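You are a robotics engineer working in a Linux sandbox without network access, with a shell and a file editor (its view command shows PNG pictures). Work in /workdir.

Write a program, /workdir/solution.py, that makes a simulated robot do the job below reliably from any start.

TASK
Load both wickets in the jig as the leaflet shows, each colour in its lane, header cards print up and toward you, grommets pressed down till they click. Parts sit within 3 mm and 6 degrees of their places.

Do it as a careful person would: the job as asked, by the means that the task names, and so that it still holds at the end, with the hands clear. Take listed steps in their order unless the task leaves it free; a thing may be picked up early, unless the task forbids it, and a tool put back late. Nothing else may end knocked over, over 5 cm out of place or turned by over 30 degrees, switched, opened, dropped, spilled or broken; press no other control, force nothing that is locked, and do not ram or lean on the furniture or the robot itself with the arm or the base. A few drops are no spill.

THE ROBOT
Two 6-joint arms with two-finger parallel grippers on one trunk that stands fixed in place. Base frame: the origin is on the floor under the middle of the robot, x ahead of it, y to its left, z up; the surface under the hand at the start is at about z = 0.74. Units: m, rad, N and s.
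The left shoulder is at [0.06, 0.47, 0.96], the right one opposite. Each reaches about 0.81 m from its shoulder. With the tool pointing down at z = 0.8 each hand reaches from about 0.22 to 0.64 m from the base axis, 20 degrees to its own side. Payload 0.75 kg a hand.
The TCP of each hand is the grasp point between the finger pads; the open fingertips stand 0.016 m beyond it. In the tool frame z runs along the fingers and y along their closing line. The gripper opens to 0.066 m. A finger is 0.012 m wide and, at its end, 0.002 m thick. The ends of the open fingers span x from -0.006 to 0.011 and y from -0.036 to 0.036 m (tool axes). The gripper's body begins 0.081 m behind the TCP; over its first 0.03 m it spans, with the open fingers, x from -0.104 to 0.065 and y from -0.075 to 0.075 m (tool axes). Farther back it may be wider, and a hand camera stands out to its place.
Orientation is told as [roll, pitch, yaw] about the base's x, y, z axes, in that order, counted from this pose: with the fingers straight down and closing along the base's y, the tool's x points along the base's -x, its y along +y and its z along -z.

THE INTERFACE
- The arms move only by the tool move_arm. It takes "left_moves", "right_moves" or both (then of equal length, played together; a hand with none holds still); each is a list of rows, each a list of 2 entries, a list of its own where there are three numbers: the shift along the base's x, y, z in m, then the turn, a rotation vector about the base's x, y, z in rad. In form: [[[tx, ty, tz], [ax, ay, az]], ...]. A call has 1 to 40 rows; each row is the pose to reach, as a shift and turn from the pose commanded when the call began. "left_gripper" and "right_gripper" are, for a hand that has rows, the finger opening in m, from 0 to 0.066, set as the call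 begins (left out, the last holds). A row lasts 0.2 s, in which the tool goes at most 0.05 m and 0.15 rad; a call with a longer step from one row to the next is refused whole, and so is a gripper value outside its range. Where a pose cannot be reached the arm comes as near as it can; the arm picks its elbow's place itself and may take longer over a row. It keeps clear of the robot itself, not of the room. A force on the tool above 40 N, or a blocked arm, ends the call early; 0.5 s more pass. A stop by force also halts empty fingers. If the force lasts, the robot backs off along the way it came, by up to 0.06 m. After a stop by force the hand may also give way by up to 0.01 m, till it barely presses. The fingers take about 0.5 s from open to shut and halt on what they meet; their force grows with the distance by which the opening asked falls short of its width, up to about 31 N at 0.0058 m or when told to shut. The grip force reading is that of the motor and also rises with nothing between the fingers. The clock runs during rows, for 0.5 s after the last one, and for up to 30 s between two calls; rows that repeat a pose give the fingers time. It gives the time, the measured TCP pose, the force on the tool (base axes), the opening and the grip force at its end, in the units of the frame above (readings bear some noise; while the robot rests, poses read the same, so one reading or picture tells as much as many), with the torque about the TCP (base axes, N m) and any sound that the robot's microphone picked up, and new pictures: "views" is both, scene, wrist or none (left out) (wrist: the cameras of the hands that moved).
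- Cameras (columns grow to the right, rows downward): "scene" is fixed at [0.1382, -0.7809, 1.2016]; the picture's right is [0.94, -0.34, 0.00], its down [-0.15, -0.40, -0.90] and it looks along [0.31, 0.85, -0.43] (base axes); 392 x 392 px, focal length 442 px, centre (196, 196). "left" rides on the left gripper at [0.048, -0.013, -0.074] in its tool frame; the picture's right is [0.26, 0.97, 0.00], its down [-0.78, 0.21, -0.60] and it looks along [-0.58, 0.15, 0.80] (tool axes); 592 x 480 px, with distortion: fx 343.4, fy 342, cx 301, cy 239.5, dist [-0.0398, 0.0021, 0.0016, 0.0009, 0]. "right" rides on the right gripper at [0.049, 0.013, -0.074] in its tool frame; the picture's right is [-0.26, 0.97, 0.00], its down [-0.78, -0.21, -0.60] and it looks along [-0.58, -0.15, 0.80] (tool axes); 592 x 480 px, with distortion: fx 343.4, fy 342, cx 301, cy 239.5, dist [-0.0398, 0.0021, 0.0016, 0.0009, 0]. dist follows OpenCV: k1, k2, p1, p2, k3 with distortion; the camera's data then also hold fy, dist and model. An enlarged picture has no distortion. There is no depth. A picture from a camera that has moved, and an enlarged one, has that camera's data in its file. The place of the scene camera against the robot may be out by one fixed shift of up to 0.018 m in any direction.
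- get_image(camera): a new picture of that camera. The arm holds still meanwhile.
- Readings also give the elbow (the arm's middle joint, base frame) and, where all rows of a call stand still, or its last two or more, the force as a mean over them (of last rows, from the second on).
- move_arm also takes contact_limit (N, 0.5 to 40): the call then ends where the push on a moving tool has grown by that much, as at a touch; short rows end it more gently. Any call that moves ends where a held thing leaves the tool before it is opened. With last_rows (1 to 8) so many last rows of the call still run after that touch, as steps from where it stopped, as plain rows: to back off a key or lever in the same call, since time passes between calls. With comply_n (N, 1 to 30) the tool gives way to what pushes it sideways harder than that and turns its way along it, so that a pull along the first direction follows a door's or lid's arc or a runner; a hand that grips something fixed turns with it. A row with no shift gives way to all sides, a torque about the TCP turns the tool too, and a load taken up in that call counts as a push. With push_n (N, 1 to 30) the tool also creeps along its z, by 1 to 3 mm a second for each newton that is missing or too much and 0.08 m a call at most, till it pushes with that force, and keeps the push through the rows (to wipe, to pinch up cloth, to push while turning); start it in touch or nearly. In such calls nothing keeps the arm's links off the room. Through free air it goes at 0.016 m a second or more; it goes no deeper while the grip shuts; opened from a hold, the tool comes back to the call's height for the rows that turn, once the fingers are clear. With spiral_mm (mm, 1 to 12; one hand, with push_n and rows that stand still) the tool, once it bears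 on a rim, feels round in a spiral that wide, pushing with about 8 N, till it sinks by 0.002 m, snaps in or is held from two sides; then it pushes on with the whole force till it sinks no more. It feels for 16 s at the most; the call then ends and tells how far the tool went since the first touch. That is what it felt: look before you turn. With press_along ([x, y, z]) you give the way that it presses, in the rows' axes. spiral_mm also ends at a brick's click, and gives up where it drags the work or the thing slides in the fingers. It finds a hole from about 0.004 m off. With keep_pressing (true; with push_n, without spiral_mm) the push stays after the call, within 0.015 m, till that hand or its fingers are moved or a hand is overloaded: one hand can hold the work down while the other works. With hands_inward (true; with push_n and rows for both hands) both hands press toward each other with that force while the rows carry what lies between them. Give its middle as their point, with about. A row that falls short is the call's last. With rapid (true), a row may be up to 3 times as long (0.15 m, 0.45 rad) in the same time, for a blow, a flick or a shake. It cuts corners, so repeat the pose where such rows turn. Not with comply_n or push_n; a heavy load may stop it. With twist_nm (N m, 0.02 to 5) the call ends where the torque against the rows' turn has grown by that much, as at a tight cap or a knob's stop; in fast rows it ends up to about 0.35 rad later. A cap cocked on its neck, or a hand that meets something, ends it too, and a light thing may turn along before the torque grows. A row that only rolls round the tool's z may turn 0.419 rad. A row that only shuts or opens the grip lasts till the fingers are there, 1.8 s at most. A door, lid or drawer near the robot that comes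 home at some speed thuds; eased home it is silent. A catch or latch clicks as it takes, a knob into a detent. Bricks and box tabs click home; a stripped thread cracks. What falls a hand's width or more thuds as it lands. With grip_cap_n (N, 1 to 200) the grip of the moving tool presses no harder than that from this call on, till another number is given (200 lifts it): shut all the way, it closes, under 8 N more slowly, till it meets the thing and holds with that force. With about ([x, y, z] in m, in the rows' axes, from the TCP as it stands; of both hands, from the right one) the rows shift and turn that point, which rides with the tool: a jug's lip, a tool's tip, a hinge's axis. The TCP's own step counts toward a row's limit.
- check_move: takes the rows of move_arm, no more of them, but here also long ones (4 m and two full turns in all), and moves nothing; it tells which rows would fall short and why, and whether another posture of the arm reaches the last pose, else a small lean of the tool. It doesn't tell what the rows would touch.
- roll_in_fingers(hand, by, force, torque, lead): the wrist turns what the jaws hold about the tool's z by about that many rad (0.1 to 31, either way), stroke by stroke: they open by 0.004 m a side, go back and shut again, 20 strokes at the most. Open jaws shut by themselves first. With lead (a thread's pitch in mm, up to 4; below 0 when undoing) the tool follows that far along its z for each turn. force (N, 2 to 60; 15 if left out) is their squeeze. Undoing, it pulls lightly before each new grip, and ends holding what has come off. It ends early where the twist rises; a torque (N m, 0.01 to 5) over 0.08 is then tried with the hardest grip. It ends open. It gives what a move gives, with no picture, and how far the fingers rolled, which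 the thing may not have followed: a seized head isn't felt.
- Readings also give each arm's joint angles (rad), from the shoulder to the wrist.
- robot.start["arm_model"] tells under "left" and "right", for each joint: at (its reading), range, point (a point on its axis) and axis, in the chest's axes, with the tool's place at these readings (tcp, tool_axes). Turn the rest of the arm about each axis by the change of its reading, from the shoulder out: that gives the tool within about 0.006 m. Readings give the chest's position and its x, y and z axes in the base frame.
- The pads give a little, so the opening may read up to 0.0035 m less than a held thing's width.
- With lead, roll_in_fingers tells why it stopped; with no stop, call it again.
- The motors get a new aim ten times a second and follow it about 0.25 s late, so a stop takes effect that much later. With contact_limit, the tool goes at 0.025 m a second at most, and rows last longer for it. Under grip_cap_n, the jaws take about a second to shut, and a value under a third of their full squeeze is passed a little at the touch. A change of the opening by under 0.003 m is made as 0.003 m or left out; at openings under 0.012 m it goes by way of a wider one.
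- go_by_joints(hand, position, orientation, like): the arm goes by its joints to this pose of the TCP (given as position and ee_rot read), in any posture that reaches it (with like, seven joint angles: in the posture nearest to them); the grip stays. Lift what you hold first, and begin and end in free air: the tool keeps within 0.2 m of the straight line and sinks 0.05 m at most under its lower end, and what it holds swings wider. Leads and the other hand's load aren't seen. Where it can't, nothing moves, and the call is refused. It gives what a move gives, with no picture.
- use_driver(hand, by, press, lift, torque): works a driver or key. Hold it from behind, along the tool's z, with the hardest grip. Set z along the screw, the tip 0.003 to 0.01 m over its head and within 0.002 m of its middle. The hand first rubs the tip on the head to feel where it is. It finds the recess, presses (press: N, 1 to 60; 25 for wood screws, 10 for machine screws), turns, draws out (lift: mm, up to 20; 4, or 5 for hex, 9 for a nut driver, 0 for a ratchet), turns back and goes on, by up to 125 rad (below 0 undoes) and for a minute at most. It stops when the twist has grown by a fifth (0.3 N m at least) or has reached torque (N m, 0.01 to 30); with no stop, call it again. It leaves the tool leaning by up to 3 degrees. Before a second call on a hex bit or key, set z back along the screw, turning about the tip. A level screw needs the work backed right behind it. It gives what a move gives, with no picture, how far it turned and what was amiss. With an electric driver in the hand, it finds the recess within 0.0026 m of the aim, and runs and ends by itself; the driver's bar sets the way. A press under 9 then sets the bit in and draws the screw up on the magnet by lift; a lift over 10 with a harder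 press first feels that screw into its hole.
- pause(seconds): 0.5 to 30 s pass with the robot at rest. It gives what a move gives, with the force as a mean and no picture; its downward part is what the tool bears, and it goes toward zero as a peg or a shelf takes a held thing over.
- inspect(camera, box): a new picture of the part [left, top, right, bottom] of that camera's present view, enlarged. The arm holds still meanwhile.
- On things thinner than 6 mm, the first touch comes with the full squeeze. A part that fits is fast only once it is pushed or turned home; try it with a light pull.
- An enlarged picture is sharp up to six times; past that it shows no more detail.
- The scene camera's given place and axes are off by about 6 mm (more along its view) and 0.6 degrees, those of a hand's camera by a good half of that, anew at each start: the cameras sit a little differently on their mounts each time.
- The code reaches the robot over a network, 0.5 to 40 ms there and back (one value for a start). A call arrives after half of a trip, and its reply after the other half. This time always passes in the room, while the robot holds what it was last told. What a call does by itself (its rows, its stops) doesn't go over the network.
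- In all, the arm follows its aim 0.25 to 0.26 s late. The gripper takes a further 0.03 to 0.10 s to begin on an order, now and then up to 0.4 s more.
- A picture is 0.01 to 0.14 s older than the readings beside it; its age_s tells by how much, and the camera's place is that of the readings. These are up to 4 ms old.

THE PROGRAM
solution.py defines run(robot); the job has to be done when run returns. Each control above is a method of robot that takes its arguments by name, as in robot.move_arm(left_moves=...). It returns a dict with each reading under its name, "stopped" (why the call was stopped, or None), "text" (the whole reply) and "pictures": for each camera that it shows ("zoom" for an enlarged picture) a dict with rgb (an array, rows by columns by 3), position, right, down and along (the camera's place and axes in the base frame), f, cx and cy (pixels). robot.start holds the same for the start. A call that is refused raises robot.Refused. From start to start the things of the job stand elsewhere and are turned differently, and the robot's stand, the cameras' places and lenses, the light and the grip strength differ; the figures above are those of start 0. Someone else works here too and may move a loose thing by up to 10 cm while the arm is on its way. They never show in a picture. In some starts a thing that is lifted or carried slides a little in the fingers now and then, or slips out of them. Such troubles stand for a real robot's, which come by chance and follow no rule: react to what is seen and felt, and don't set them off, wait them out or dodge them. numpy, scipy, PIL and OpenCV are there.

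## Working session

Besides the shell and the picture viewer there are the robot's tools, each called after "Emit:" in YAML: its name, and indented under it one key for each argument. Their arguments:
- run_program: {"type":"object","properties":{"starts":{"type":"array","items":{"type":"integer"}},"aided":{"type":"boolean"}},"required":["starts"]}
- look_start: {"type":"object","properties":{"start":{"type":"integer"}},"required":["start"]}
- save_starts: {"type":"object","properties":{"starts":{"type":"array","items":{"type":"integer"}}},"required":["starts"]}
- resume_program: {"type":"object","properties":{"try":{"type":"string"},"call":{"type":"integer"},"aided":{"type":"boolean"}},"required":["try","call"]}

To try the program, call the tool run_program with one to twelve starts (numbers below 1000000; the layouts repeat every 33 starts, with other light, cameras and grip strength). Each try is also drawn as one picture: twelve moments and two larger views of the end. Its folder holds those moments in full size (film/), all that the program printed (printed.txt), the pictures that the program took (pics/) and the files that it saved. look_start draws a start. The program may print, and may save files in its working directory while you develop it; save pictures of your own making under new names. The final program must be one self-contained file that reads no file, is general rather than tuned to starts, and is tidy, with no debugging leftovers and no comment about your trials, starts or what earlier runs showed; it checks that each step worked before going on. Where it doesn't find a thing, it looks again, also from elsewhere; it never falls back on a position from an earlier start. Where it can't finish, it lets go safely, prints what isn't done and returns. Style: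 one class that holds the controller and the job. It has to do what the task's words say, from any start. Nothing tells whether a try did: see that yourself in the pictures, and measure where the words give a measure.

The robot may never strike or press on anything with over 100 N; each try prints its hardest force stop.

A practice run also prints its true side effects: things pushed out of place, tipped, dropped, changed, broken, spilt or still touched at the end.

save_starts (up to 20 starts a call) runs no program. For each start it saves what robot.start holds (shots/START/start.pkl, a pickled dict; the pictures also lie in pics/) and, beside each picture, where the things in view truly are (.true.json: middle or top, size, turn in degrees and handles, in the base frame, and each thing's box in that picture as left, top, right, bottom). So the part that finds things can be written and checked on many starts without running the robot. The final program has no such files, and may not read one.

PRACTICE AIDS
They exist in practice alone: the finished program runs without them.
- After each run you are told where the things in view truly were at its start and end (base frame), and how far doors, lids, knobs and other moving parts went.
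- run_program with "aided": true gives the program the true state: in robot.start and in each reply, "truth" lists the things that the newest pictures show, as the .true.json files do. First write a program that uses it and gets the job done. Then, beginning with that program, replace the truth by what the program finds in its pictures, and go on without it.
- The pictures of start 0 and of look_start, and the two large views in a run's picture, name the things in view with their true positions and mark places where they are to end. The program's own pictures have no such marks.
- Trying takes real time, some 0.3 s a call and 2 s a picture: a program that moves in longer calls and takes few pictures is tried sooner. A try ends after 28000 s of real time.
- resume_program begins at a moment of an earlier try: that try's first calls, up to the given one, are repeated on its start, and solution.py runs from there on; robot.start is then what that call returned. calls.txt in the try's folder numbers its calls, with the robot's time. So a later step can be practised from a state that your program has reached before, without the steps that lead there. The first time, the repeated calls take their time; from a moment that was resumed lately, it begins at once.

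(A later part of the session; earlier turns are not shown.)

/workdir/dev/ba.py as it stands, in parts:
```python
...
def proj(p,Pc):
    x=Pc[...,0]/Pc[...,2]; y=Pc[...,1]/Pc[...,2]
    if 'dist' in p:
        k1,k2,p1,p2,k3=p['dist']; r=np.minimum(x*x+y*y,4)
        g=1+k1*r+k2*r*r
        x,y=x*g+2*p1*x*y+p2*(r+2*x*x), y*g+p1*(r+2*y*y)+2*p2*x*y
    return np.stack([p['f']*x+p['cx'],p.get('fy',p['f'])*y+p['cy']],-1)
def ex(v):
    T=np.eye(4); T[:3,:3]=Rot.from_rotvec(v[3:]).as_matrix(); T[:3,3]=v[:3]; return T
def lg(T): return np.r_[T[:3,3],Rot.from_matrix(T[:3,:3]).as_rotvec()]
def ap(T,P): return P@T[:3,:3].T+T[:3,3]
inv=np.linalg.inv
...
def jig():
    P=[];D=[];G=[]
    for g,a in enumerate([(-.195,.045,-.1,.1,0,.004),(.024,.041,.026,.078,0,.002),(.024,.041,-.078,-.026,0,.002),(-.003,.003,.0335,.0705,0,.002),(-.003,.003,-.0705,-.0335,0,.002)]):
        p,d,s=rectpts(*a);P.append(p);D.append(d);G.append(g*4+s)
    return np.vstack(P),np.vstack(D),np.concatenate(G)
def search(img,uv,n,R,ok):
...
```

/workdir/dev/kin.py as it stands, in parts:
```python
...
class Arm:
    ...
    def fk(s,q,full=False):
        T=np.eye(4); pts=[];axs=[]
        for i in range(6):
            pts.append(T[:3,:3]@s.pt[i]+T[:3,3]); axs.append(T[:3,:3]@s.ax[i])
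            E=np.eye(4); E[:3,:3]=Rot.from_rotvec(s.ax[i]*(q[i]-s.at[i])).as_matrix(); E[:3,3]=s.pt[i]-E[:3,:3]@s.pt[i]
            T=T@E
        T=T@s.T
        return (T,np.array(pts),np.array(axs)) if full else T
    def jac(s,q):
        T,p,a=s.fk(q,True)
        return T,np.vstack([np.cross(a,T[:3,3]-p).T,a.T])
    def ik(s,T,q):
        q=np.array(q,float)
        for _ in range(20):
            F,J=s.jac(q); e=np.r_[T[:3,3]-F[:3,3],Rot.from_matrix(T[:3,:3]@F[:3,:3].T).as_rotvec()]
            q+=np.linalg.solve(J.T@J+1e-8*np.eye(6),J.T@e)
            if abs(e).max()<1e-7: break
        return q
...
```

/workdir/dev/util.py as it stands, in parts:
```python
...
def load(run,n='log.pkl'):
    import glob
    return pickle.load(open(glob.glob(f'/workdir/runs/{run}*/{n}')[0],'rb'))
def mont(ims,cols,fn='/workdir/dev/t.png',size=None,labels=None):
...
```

```bash
cd /workdir/dev
cat > a13.py <<'E'
from kin import *
P,Dd,G=jig(); ims=[]
for run,h in [('007_start2','left'),('007_start6','left'),('007_start14','left'),('007_start2','right'),('007_start6','right')]:
    L=load(run); A=Arm(L[0],h); D=pickle.load(open(f'fit_{run}_{h}.pkl','rb'))
    J0=np.eye(4); J0[:3,3]=np.median([(d['C']@d['T'])[:3,3] for d in D],0); J0[2,3]=.764
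    mt=ex(np.mean([lg(d['mount']) for d in D],0)); p=dict(L[D[0]['i']]['pictures'][h]); p['cx']-=.5;p['cy']-=.5
    for d in D: d['qq']=A.ik(d['C']@inv(mt),d['q'])
    def f(x):
        J=J0@ex(x[:6]*[1,1,1,0,0,1]); r=[]
        for d in D:
            C=A.fk(d['qq']+x[12:18])@mt@ex(x[6:12]); m=G[d['m']]<12
            r.append(((proj(p,ap(inv(C)@J,P[d['m']]))-d['tg'])*d['n']).sum(1)[m])
        return np.r_[np.concatenate(r)*.5,x[:6]/.03,x[6:9]/.004,x[9:12]/.005,x[12:18]/.03]
    s=least_squares(f,np.zeros(18),x_scale=1e-3,loss='soft_l1',f_scale=1,max_nfev=10)
    s=least_squares(f,s.x,x_scale=1e-3,loss='cauchy',f_scale=.3,max_nfev=15)
    M=mt@ex(s.x[6:12]); print(run,h,M[:3,3],mt[:3,3],s.x[9:12],s.x[12:],(J0@ex(s.x[:6]))[:3,3])
    img=np.median([L[d['i']]['pictures'][h]['rgb'] for d in D],0).astype('u1')
    img=(255*(img/255.)**.5).astype('u1')
    sg=1 if h=='left' else -1
    for y in(-.033,.033):
        xs=np.arange(.04,-.04,-.0002); zs=np.arange(-.06,.025,.0002)
        X,Z=np.meshgrid(xs,zs); U=proj(p,ap(inv(M),np.stack([X,X*0+y*sg,Z],-1))).astype('f')
        im=cv2.remap(img,U[...,0],U[...,1],cv2.INTER_LINEAR)
        im[::50,::3]=(255,255,0); im[::3,::50]=(255,255,0); im[300,::2]=(255,0,0); im[::2,200]=(255,0,0)
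        ims.append(im)
mont(ims[::2]+ims[1::2],5)
E
python3 a13.py
```

```text
007_start2 left [ 0.0491 -0.0121 -0.0773] [ 0.0489 -0.0126 -0.0748] [-0.0003  0.0006  0.0056] [-0.0065 -0.0037  0.009   0.01    0.0075 -0.0525] [0.4762 0.1017 0.7656]
007_start6 left [ 0.0457 -0.012  -0.0717] [ 0.0483 -0.0124 -0.075 ] [ 0.0069 -0.0073 -0.0001] [ 0.0063 -0.0004  0.0063 -0.0343  0.0082 -0.0248] [0.4787 0.104  0.7665]
007_start14 left [ 0.0485 -0.0111 -0.0746] [ 0.0491 -0.0133 -0.0748] [-0.005   0.0025  0.0007] [-0.0042  0.0007 -0.0027  0.0296  0.0154 -0.0045] [0.525  0.1466 0.7664]
007_start2 right [ 0.0471  0.0131 -0.072 ] [ 0.0485  0.0129 -0.0737] [0.0041 0.007  0.0001] [-0.0051  0.003  -0.0074  0.0179  0.0054 -0.0467] [0.4811 0.1014 0.7657]
007_start6 right [ 0.0436  0.0124 -0.0654] [ 0.0485  0.0127 -0.0736] [ 0.0064 -0.0026 -0.0009] [-0.0099  0.0029 -0.0001  0.0286  0.0017 -0.0178] [0.48   0.1016 0.7636]
```

View /workdir/dev/t.png

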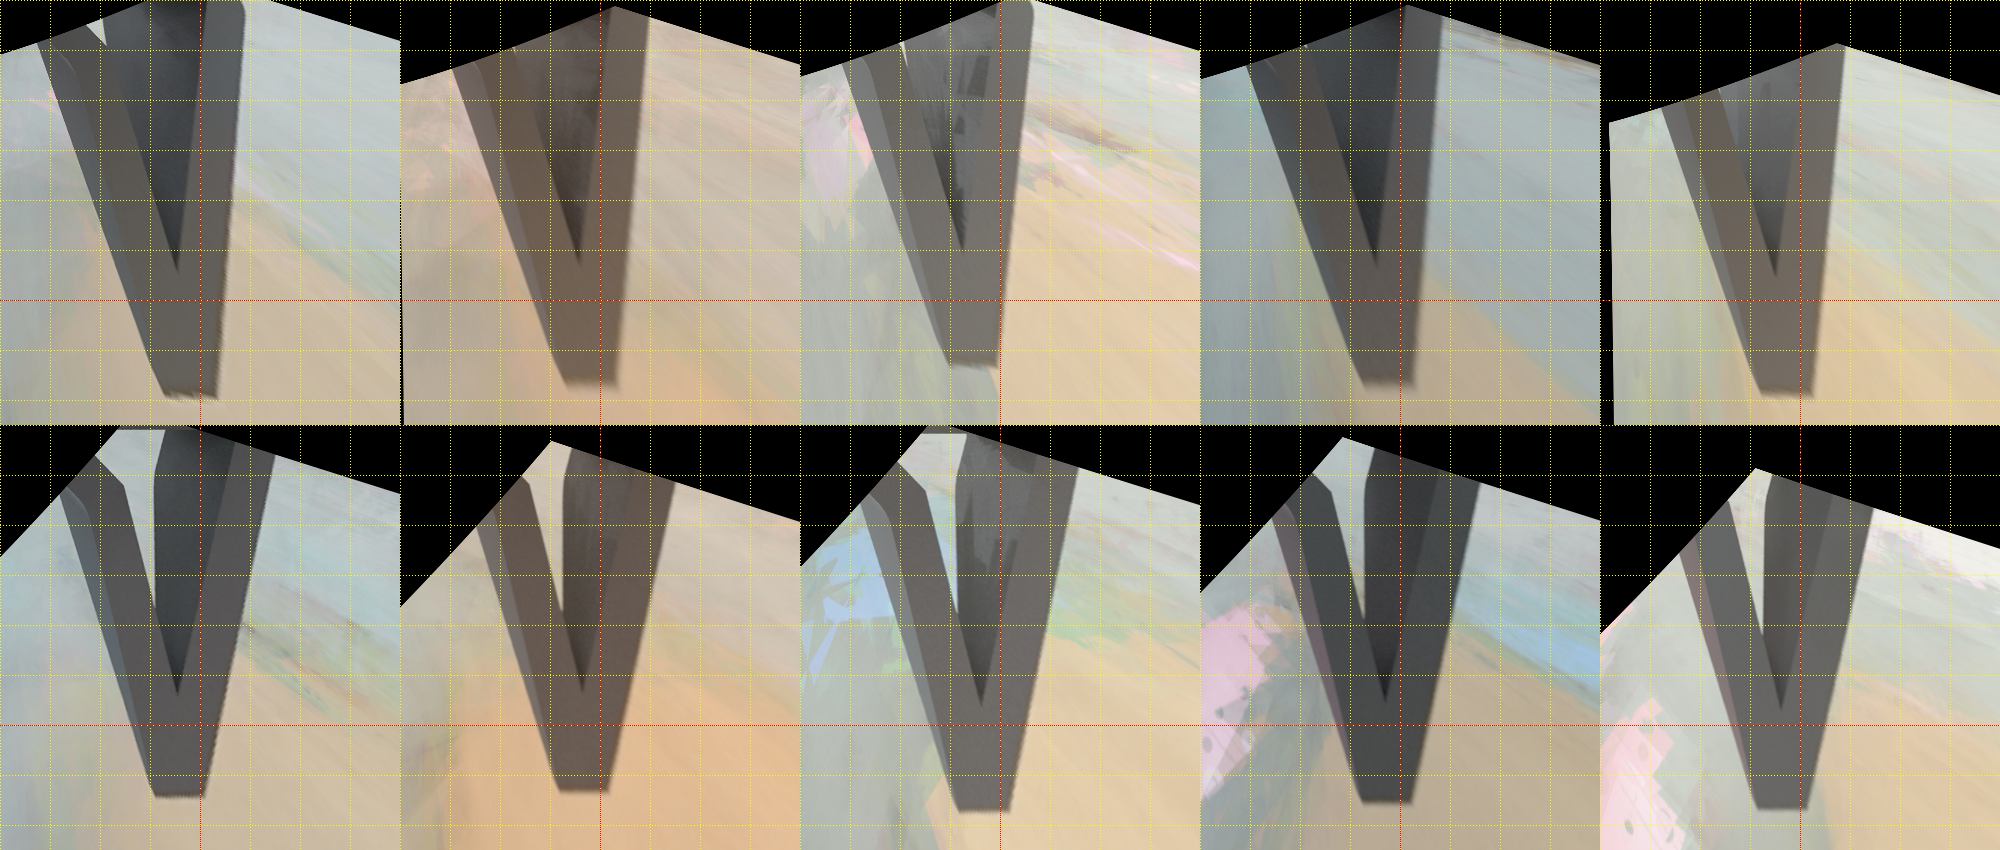

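```bash
cd /workdir/dev; cat > a14.py <<'E'
from kin import *
P,Dd,G=jig()
def fing(g,w):
    xf,xr,zt,kf,kr,t0,kt=g; out=[]
    s=np.linspace(.002,.045,22); t=np.linspace(.15,.85,6)
    for sg in(1,-1):
        y=sg*w/2
        out.append((np.c_[xf-kf*s,y+0*s,zt-s],np.tile([-kf,0,-1],(22,1))))
        out.append((np.c_[xr+kr*s,y+sg*(t0+kt*s),zt-s],np.tile([kr,sg*kt,-1],(22,1))))
        out.append((np.c_[xf+(xr-xf)*t,y+0*t,zt+0*t],np.tile([1,0,0],(6,1))))
    return np.vstack([o[0] for o in out]),np.vstack([o[1] for o in out])
g0=np.array([-.0025,.008,.016,.16,.29,.002,.27]); R=[]
for run,h in [('007_start2','left'),('007_start6','left'),('007_start14','left'),('007_start2','right'),('007_start6','right')]:
    L=load(run); A=Arm(L[0],h); D=pickle.load(open(f'fit_{run}_{h}.pkl','rb'))
    J0=np.eye(4); J0[:3,3]=np.median([(d['C']@d['T'])[:3,3] for d in D],0); J0[2,3]=.766
    mt=ex(np.mean([lg(d['mount']) for d in D],0)); p=dict(L[D[0]['i']]['pictures'][h]); p['cx']-=.5;p['cy']-=.5
    for d in D: d['qq']=A.ik(d['C']@inv(mt),d['q'])
    p['rgb']=np.median([L[d['i']]['pictures'][h]['rgb'] for d in D],0).astype('u1')
    img=cv2.GaussianBlur(p['rgb'].astype('f'),(0,0),.8)
    R.append(dict(A=A,D=D,J0=J0,mt=mt,p=p,img=img,x=np.zeros(18)))
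def jigres(r,x):
    J=r['J0']@ex(x[:6]*[1,1,1,0,0,1]); o=[]
    for d in r['D']:
        C=r['A'].fk(d['qq']+x[12:18])@r['mt']@ex(x[6:12]); m=G[d['m']]<12
        o.append(((proj(r['p'],ap(inv(C)@J,P[d['m']]))-d['tg'])*d['n']).sum(1)[m])
    return np.r_[np.concatenate(o)*.5,x[:6]/.03,x[6:9]/.004,x[9:12]/.005,x[12:18]/.03]
for r in R:
    s=least_squares(lambda x:jigres(r,x),r['x'],x_scale=1e-3,loss='soft_l1',max_nfev=10)
    s=least_squares(lambda x:jigres(r,x),s.x,x_scale=1e-3,loss='cauchy',f_scale=.3,max_nfev=15)
    r['x0']=s.x; r['x']=s.x; r['S']=np.linalg.cholesky(s.jac.T@s.jac).T
g=g0
for Rg in(20,12,6,3,3):
    for r in R:
        T=inv(r['mt']@ex(r['x'][6:12])); Pf,Df=fing(g,.066); uv=proj(r['p'],ap(T,Pf)); d=proj(r['p'],ap(T,Pf+Df*1e-4))-uv; d/=np.linalg.norm(d,axis=1)[:,None]; n=np.stack([d[:,1],-d[:,0]],1)
        off,m=search(r['img'],uv,n,Rg,np.ones((480,592),'u1')); r['f']=(uv+n*off[:,None],n,m)
    def f(v):
        o=[(v[:7]-g0)/[.01,.01,.01,.3,.3,.01,.3]]
        for k,r in enumerate(R):
            x=v[7+18*k:25+18*k]; tg,n,m=r['f']
            o+=[r['S']@(x-r['x0'])*.3,((proj(r['p'],ap(inv(r['mt']@ex(x[6:12])),fing(v[:7],.066)[0]))-tg)*n).sum(1)[m]]
        return np.concatenate(o)
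    s=least_squares(f,np.r_[g,np.concatenate([r['x'] for r in R])],x_scale=1e-3,loss='soft_l1',f_scale=.5,max_nfev=15)
    g=s.x[:7]
    for k,r in enumerate(R): r['x']=s.x[7+18*k:25+18*k]
    print(g.round(5),np.median(abs(s.fun)))
ims=[]
for r in R:
    M=r['mt']@ex(r['x'][6:12]); print(M[:3,3],(r['mt']@ex(r['x0'][6:12]))[:3,3],r['x'][9:12],np.median(abs(jigres(r,r['x']))),np.median(abs(jigres(r,r['x0']))),(r['J0']@ex(r['x'][:6]))[:3,3],Rot.from_matrix(M[:3,:3]).as_rotvec())
    im=r['p']['rgb'].copy()
    for u in proj(r['p'],ap(inv(M),fing(g,.066)[0])): cv2.circle(im,(int(u[0]+.5),int(u[1]+.5)),1,(0,255,0),-1)
    ims.append(im)
mont(ims[::4],2)
E
python3 a14.py
```

```text
[-0.0021  0.0074  0.0151  0.1603  0.2866  0.0034  0.2692] 1.1286607509987001
[-0.0013  0.009   0.0152  0.1633  0.2609  0.001   0.2628] 0.4415472665465964
[-0.0013  0.0104  0.0152  0.1711  0.2577 -0.0054  0.2605] 0.16693615740440532
[-0.0016  0.0093  0.0155  0.1617  0.266  -0.0021  0.2467] 0.1560848185196877
[-0.0017  0.0093  0.0154  0.1618  0.2647 -0.002   0.2501] 0.135607012476126
[ 0.0497 -0.0103 -0.0779] [ 0.0491 -0.0121 -0.0773] [-0.002  -0.0196 -0.0088] 0.37374063547070163 0.08054617433149537 [0.4748 0.1027 0.765 ] [-0.5321 -0.4388  1.2616]
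[ 0.0471 -0.0103 -0.071 ] [ 0.0457 -0.012  -0.0717] [ 0.003  -0.028  -0.0175] 0.37407844386111117 0.09054878243120994 [0.475  0.1044 0.7637] [-0.5197 -0.4443  1.2549]
[ 0.0484 -0.0084 -0.0751] [ 0.0485 -0.0111 -0.0746] [-0.0065 -0.0151 -0.0102] 0.33922386501759394 0.0859184853877169 [0.5253 0.1476 0.7687] [-0.5366 -0.4368  1.2585]
[ 0.0485  0.011  -0.073 ] [ 0.0471  0.0131 -0.072 ] [0.0012 0.0268 0.0179] 0.4388474214997823 0.10501564094536842 [0.4771 0.1015 0.7636] [-0.4772 -0.5611  1.7673]
[ 0.0447  0.01   -0.0679] [ 0.0436  0.0124 -0.0654] [0.0034 0.0243 0.0134] 0.4246249128451863 0.08283043789116414 [0.4793 0.0984 0.7659] [-0.4712 -0.5598  1.763 ]
```

View /workdir/dev/t.png

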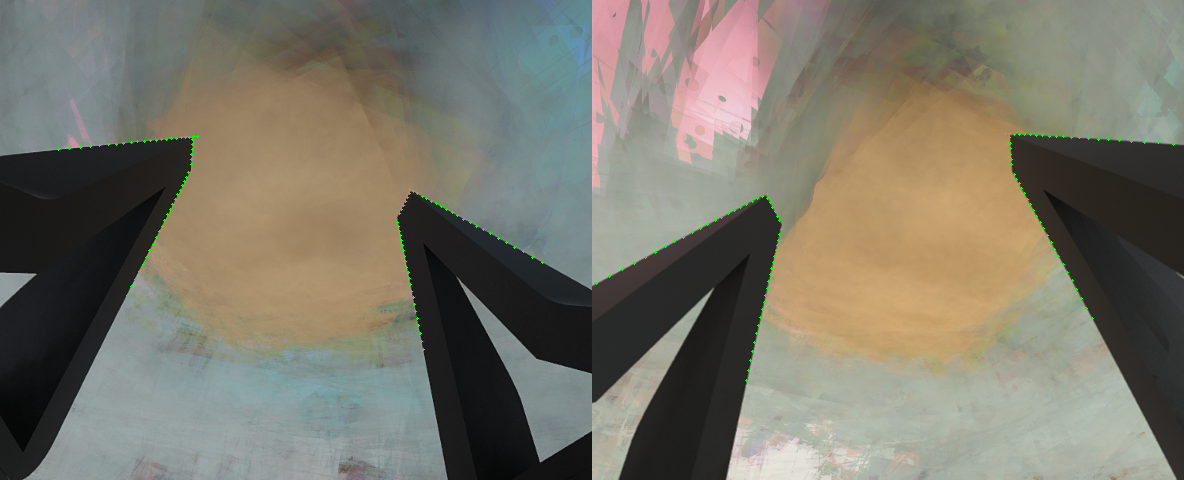

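```bash
cd /workdir; ls; ls dev runs; cat dev/exp_head.py dev/util.py
```

```text
dev
pics
runs
shots
solution.py
start0
dev:
a1.py
a10.py
a11.py
a12.py
a13.py
a14.py
a2.py
a3.py
a4.py
a5.py
a6.py
a7.py
a8.py
a9.py
ba.py
exp_head.py
fit005.pkl
fit_007_start14_left.pkl
fit_007_start14_right.pkl
fit_007_start2_left.pkl
fit_007_start2_right.pkl
fit_007_start6_left.pkl
fit_007_start6_right.pkl
fit_007_start9_left.pkl
fit_007_start9_right.pkl
kin.py
leaf.png
m_left.png
m_right.png
m_scene.png
mont.py
stats.py
t.png
t2.png
util.py

runs:
002_start1
003_start1
005_start1
006_start1
007_start14
007_start2
007_start6
007_start9
008_start0
009_start0
010_start0
import numpy as np, pickle, time
from scipy.spatial.transform import Rotation as Rot
R0=np.diag([-1.,1,-1])
LOG=[]
def rd(r,h):
    return np.array(r[h+'_position']), Rot.from_euler('xyz',r[h+'_ee_rot']).as_matrix()
def keep(tag,r,**k):
    d={a:b for a,b in r.items() if a not in('text',)}
    d['tag']=tag; d.update(k); LOG.append(d)
def dump(n='log.pkl'):
    pickle.dump(LOG,open(n,'wb'))
class X:
    def __init__(s,robot):
        s.robot=robot; s.r=robot.start; keep('start',s.r)
        s.cmd={h:[rd(s.r,h)[0],np.eye(3)] for h in('left','right')}
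    def go(s,h,p,rpy=None,tag='go',hold=0,v=0.04,w=0.12,R=None,**k):
        p0,Ra=s.cmd[h]
        Rb=R if R is not None else (Ra if rpy is None else Rot.from_euler('xyz',np.radians(rpy)).as_matrix())
        d=np.array(p)-p0; rv=Rot.from_matrix(Rb@Ra.T).as_rotvec()
        n=max(1,int(np.ceil(max(np.linalg.norm(d)/v,np.linalg.norm(rv)/w))))
        rows=[[list(map(float,d*(i+1)/n)),list(map(float,rv*(i+1)/n))] for i in range(n)]
        rows+=[rows[-1]]*hold
        s.r=s.robot.move_arm(**{h+'_moves':rows},**k)
        s.cmd[h]=[np.array(p,float),Rb]
        keep(tag,s.r,hand=h,cp=np.array(p,float),cR=Rb)
        if s.r['stopped']: print(tag,'STOP',s.r['stopped'])
        return s.r
import pickle, numpy as np, cv2
np.set_printoptions(precision=4,suppress=True,linewidth=200)
def load(run,n='log.pkl'):
    import glob
    return pickle.load(open(glob.glob(f'/workdir/runs/{run}*/{n}')[0],'rb'))
def mont(ims,cols,fn='/workdir/dev/t.png',size=None,labels=None):
    if size is None: size=(ims[0].shape[1],ims[0].shape[0])
    out=[]
    for i,im in enumerate(ims):
        if im.ndim==2: im=np.dstack([im]*3)
        im=np.ascontiguousarray(im.astype(np.uint8))
        s=min(size[0]/im.shape[1],size[1]/im.shape[0])
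        im=cv2.resize(im,(int(im.shape[1]*s+.01),int(im.shape[0]*s+.01)),interpolation=cv2.INTER_AREA if s<1 else cv2.INTER_CUBIC)
        im=cv2.copyMakeBorder(im,0,max(0,size[1]-im.shape[0]),0,max(0,size[0]-im.shape[1]),0)[:size[1],:size[0]]
        im=np.ascontiguousarray(im)
        if labels is not None: cv2.putText(im,str(labels[i]),(4,16),0,0.5,(255,255,0),1,cv2.LINE_AA)
        out.append(im)
    while len(out)%cols: out.append(out[0]*0)
    cv2.imwrite(fn,np.vstack([np.hstack(out[i:i+cols]) for i in range(0,len(out),cols)])[:,:,::-1])
def scatter(x,y,c=None,size=(320,260),title='',lim=None):
    x=np.array(x,float);y=np.array(y,float); im=np.full((size[1],size[0],3),255,'u1')
    lx=abs(x).max()*1.05+1e-9; ly=lim or abs(y).max()*1.05+1e-9
    cv2.line(im,(0,size[1]//2),(size[0],size[1]//2),(180,)*3); cv2.line(im,(size[0]//2,0),(size[0]//2,size[1]),(180,)*3)
    cols=[(255,0,0),(0,0,255),(0,160,0),(0,0,0)]
    for i in range(len(x)): cv2.circle(im,(int((x[i]/lx+1)/2*size[0]),int((1-y[i]/ly)/2*size[1])),2,cols[c[i] if c is not None else 0],-1)
    cv2.putText(im,f'{title} x{lx:.3g} y{ly:.3g}',(2,12),0,.45,(0,0,0),1,cv2.LINE_AA); cv2.rectangle(im,(0,0),(size[0]-1,size[1]-1),(0,0,0))
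    return im
```

```bash
cd /workdir; cat dev/ba.py dev/kin.py; cat dev/stats.py
```

```text
from util import *
from scipy.spatial.transform import Rotation as Rot
from scipy.optimize import least_squares
def camT(p):
    R=np.stack([p['right'],p['down'],p['along']],1); u,_,v=np.linalg.svd(R)
    T=np.eye(4); T[:3,:3]=u@v; T[:3,3]=p['position']; return T
def proj(p,Pc):
    x=Pc[...,0]/Pc[...,2]; y=Pc[...,1]/Pc[...,2]
    if 'dist' in p:
        k1,k2,p1,p2,k3=p['dist']; r=np.minimum(x*x+y*y,4)
        g=1+k1*r+k2*r*r
        x,y=x*g+2*p1*x*y+p2*(r+2*x*x), y*g+p1*(r+2*y*y)+2*p2*x*y
    return np.stack([p['f']*x+p['cx'],p.get('fy',p['f'])*y+p['cy']],-1)
def ex(v):
    T=np.eye(4); T[:3,:3]=Rot.from_rotvec(v[3:]).as_matrix(); T[:3,3]=v[:3]; return T
def lg(T): return np.r_[T[:3,3],Rot.from_matrix(T[:3,:3]).as_rotvec()]
def ap(T,P): return P@T[:3,:3].T+T[:3,3]
inv=np.linalg.inv
def rectpts(x0,x1,y0,y1,z,step):
    C=np.array([[x0,y0,z],[x1,y0,z],[x1,y1,z],[x0,y1,z]]); P=[];D=[];S=[]
    for i in range(4):
        a,b=C[i],C[(i+1)%4]; L=np.linalg.norm(b-a); n=max(2,int(L/step))
        t=(np.arange(n)+.5)/n; t=0.0015/L+t*(1-0.003/L)
        P.append(a+t[:,None]*(b-a)); D.append(np.tile((b-a)/L,(n,1))); S+= [i]*n
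    return np.vstack(P),np.vstack(D),np.array(S)
def jig():
    P=[];D=[];G=[]
    for g,a in enumerate([(-.195,.045,-.1,.1,0,.004),(.024,.041,.026,.078,0,.002),(.024,.041,-.078,-.026,0,.002),(-.003,.003,.0335,.0705,0,.002),(-.003,.003,-.0705,-.0335,0,.002)]):
        p,d,s=rectpts(*a);P.append(p);D.append(d);G.append(g*4+s)
    return np.vstack(P),np.vstack(D),np.concatenate(G)
def search(img,uv,n,R,ok):
    t=np.arange(-R,R+.01,.5)
    S=uv[:,None]+n[:,None]*t[None,:,None]
    prof=cv2.remap(img,S[...,0].astype('f'),S[...,1].astype('f'),cv2.INTER_LINEAR,borderMode=cv2.BORDER_REPLICATE)
    m=cv2.remap(ok,S[...,0].astype('f'),S[...,1].astype('f'),cv2.INTER_NEAREST).min(1)>0
    g=np.linalg.norm(prof[:,2:]-prof[:,:-2],axis=2)
    k=np.clip(g.argmax(1),1,g.shape[1]-2); i=np.arange(len(k))
    a,b,c=g[i,k-1],g[i,k],g[i,k+1]
    off=t[k+1]+.5*np.clip(.5*(a-c)/np.minimum(a-2*b+c,-1e-6),-1,1)
    return off,m&(b>6)&(b>=a)&(b>=c)
def fit(p,T,model,ok,Rs=(12,8,5,3,2.5)):
    img=cv2.GaussianBlur(p['rgb'].astype('f'),(0,0),.8); P,D,G=model
    for R in Rs:
        Pc=ap(T,P); uv=proj(p,Pc); d=proj(p,ap(T,P+D*1e-4))-uv; d/=np.linalg.norm(d,axis=1)[:,None]; n=np.stack([d[:,1],-d[:,0]],1)
        off,m=search(img,uv,n,R,ok); m&=Pc[:,2]>.02
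        tg=(uv+n*off[:,None])[m]
        f=lambda v:((proj(p,ap(ex(v)@T,P[m]))-tg)*n[m]).sum(1)
        s=least_squares(f,np.zeros(6),loss='cauchy',f_scale=R/8,x_scale=1e-3)
        T=ex(s.x)@T
    return T,s,(m,tg,n[m])
def fingers(V,h):
    m=np.percentile(np.array([d['pictures'][h]['rgb'].max(2) for d in V]),75,axis=0)<75
    return 1-cv2.dilate(m.astype('u1'),np.ones((7,7)))
def coarse(p,T,model,ok,span=0.018,step=0.0015,yaws=(-.04,-.02,0,.02,.04)):
    img=cv2.GaussianBlur(p['rgb'].astype('f'),(0,0),2.0)
    gx=cv2.Sobel(img,cv2.CV_32F,1,0)/8; gy=cv2.Sobel(img,cv2.CV_32F,0,1)/8
    gx*=ok[...,None]; gy*=ok[...,None]
    P,D,G=model; best=(-1,)
    s=np.arange(-span,span+1e-9,step); S=np.stack(np.meshgrid(s,s,[0]),-1).reshape(-1,3)
    for y in yaws:
        Ty=ex(np.r_[0,0,0,0,0,y]); Q=ap(Ty,P)
        uv=proj(p,ap(T,Q)); d=proj(p,ap(T,Q+D*1e-4))-uv; d/=np.linalg.norm(d,axis=1)[:,None]
        U=proj(p,ap(T,Q[None]+S[:,None])).astype('f')
        a=cv2.remap(gx,U[...,0],U[...,1],cv2.INTER_LINEAR); b=cv2.remap(gy,U[...,0],U[...,1],cv2.INTER_LINEAR)
        sc=np.minimum(np.linalg.norm(a*d[None,:,1,None]-b*d[None,:,0,None],axis=2),10).sum(1)
        k=sc.argmax()
        if sc[k]>best[0]: best=(sc[k],T@ex(np.r_[S[k],0,0,y]))
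    return best[1]
from ba import *
IDX=[0,1,3,4,5,6]
class Arm:
    def __init__(s,start,h):
        m=start['arm_model'][h]; s.h=h
        s.at=np.array(m['at'])[IDX]; s.pt=np.array(m['point'])[IDX]+start['chest position']; s.ax=np.array(m['axis'])[IDX]
        s.ax/=np.linalg.norm(s.ax,axis=1)[:,None]; s.rng=np.array(m['range'])[IDX]
        u,_,v=np.linalg.svd(np.array(m['tool_axes']).T)
        s.T=np.eye(4); s.T[:3,:3]=u@v; s.T[:3,3]=np.array(m['tcp'])+start['chest position']
    def fk(s,q,full=False):
        T=np.eye(4); pts=[];axs=[]
        for i in range(6):
            pts.append(T[:3,:3]@s.pt[i]+T[:3,3]); axs.append(T[:3,:3]@s.ax[i])
            E=np.eye(4); E[:3,:3]=Rot.from_rotvec(s.ax[i]*(q[i]-s.at[i])).as_matrix(); E[:3,3]=s.pt[i]-E[:3,:3]@s.pt[i]
            T=T@E
        T=T@s.T
        return (T,np.array(pts),np.array(axs)) if full else T
    def jac(s,q):
        T,p,a=s.fk(q,True)
        return T,np.vstack([np.cross(a,T[:3,3]-p).T,a.T])
    def ik(s,T,q):
        q=np.array(q,float)
        for _ in range(20):
            F,J=s.jac(q); e=np.r_[T[:3,3]-F[:3,3],Rot.from_matrix(T[:3,:3]@F[:3,:3].T).as_rotvec()]
            q+=np.linalg.solve(J.T@J+1e-8*np.eye(6),J.T@e)
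            if abs(e).max()<1e-7: break
        return q
    def grav(s,q):
        T,p,a=s.fk(q,True)
        ms=[(1,1.0,(p[1]+p[2])/2),(2,0.6,p[2]),(2,0.5,p[3]),(4,0.4,p[4]),(5,0.8,(p[4]+T[:3,3])/2)]
        return np.array([sum(m*np.cross(c-p[i],[0,0,-9.8])@a[i] for j,m,c in ms if j>=i) for i in range(6)])
def tool(d,h):
    T=np.eye(4); T[:3,:3]=Rot.from_euler('xyz',d[h+'_ee_rot']).as_matrix()@np.diag([-1.,1,-1]); T[:3,3]=d[h+'_position']; return T
def qs(d,h): return np.array(d[h+'_joint angles'])[IDX]
import json, numpy as np
names=set()
for s in range(33):
    T={}
    for c in ['scene','left','right']:
        for t in json.load(open(f'shots/{s}/pics/000_{c}.true.json'))['things']:
            T[(t['name'],tuple(t['centre']))]=t
    out=[]
    for n in ['wire wicket','backing card','header card','blue bag wad','pink bag wad','rubber grommet']:
        out.append(n.split()[0][:4]+':'+' '.join('(%d,%d%s)'%(t['centre'][0]*1000,t['centre'][1]*1000,'' if 'gro' in n else ',%d'%((t['yaw']+90+180)%360-180)) for k,t in T.items() if k[0]==n))
    print(s,' '.join(out))
    names|={(k[0],tuple(t['size']),tuple(t['foot_top_z']),t['tilt']) for k,t in T.items()}
for n in sorted(names): print(n)
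```

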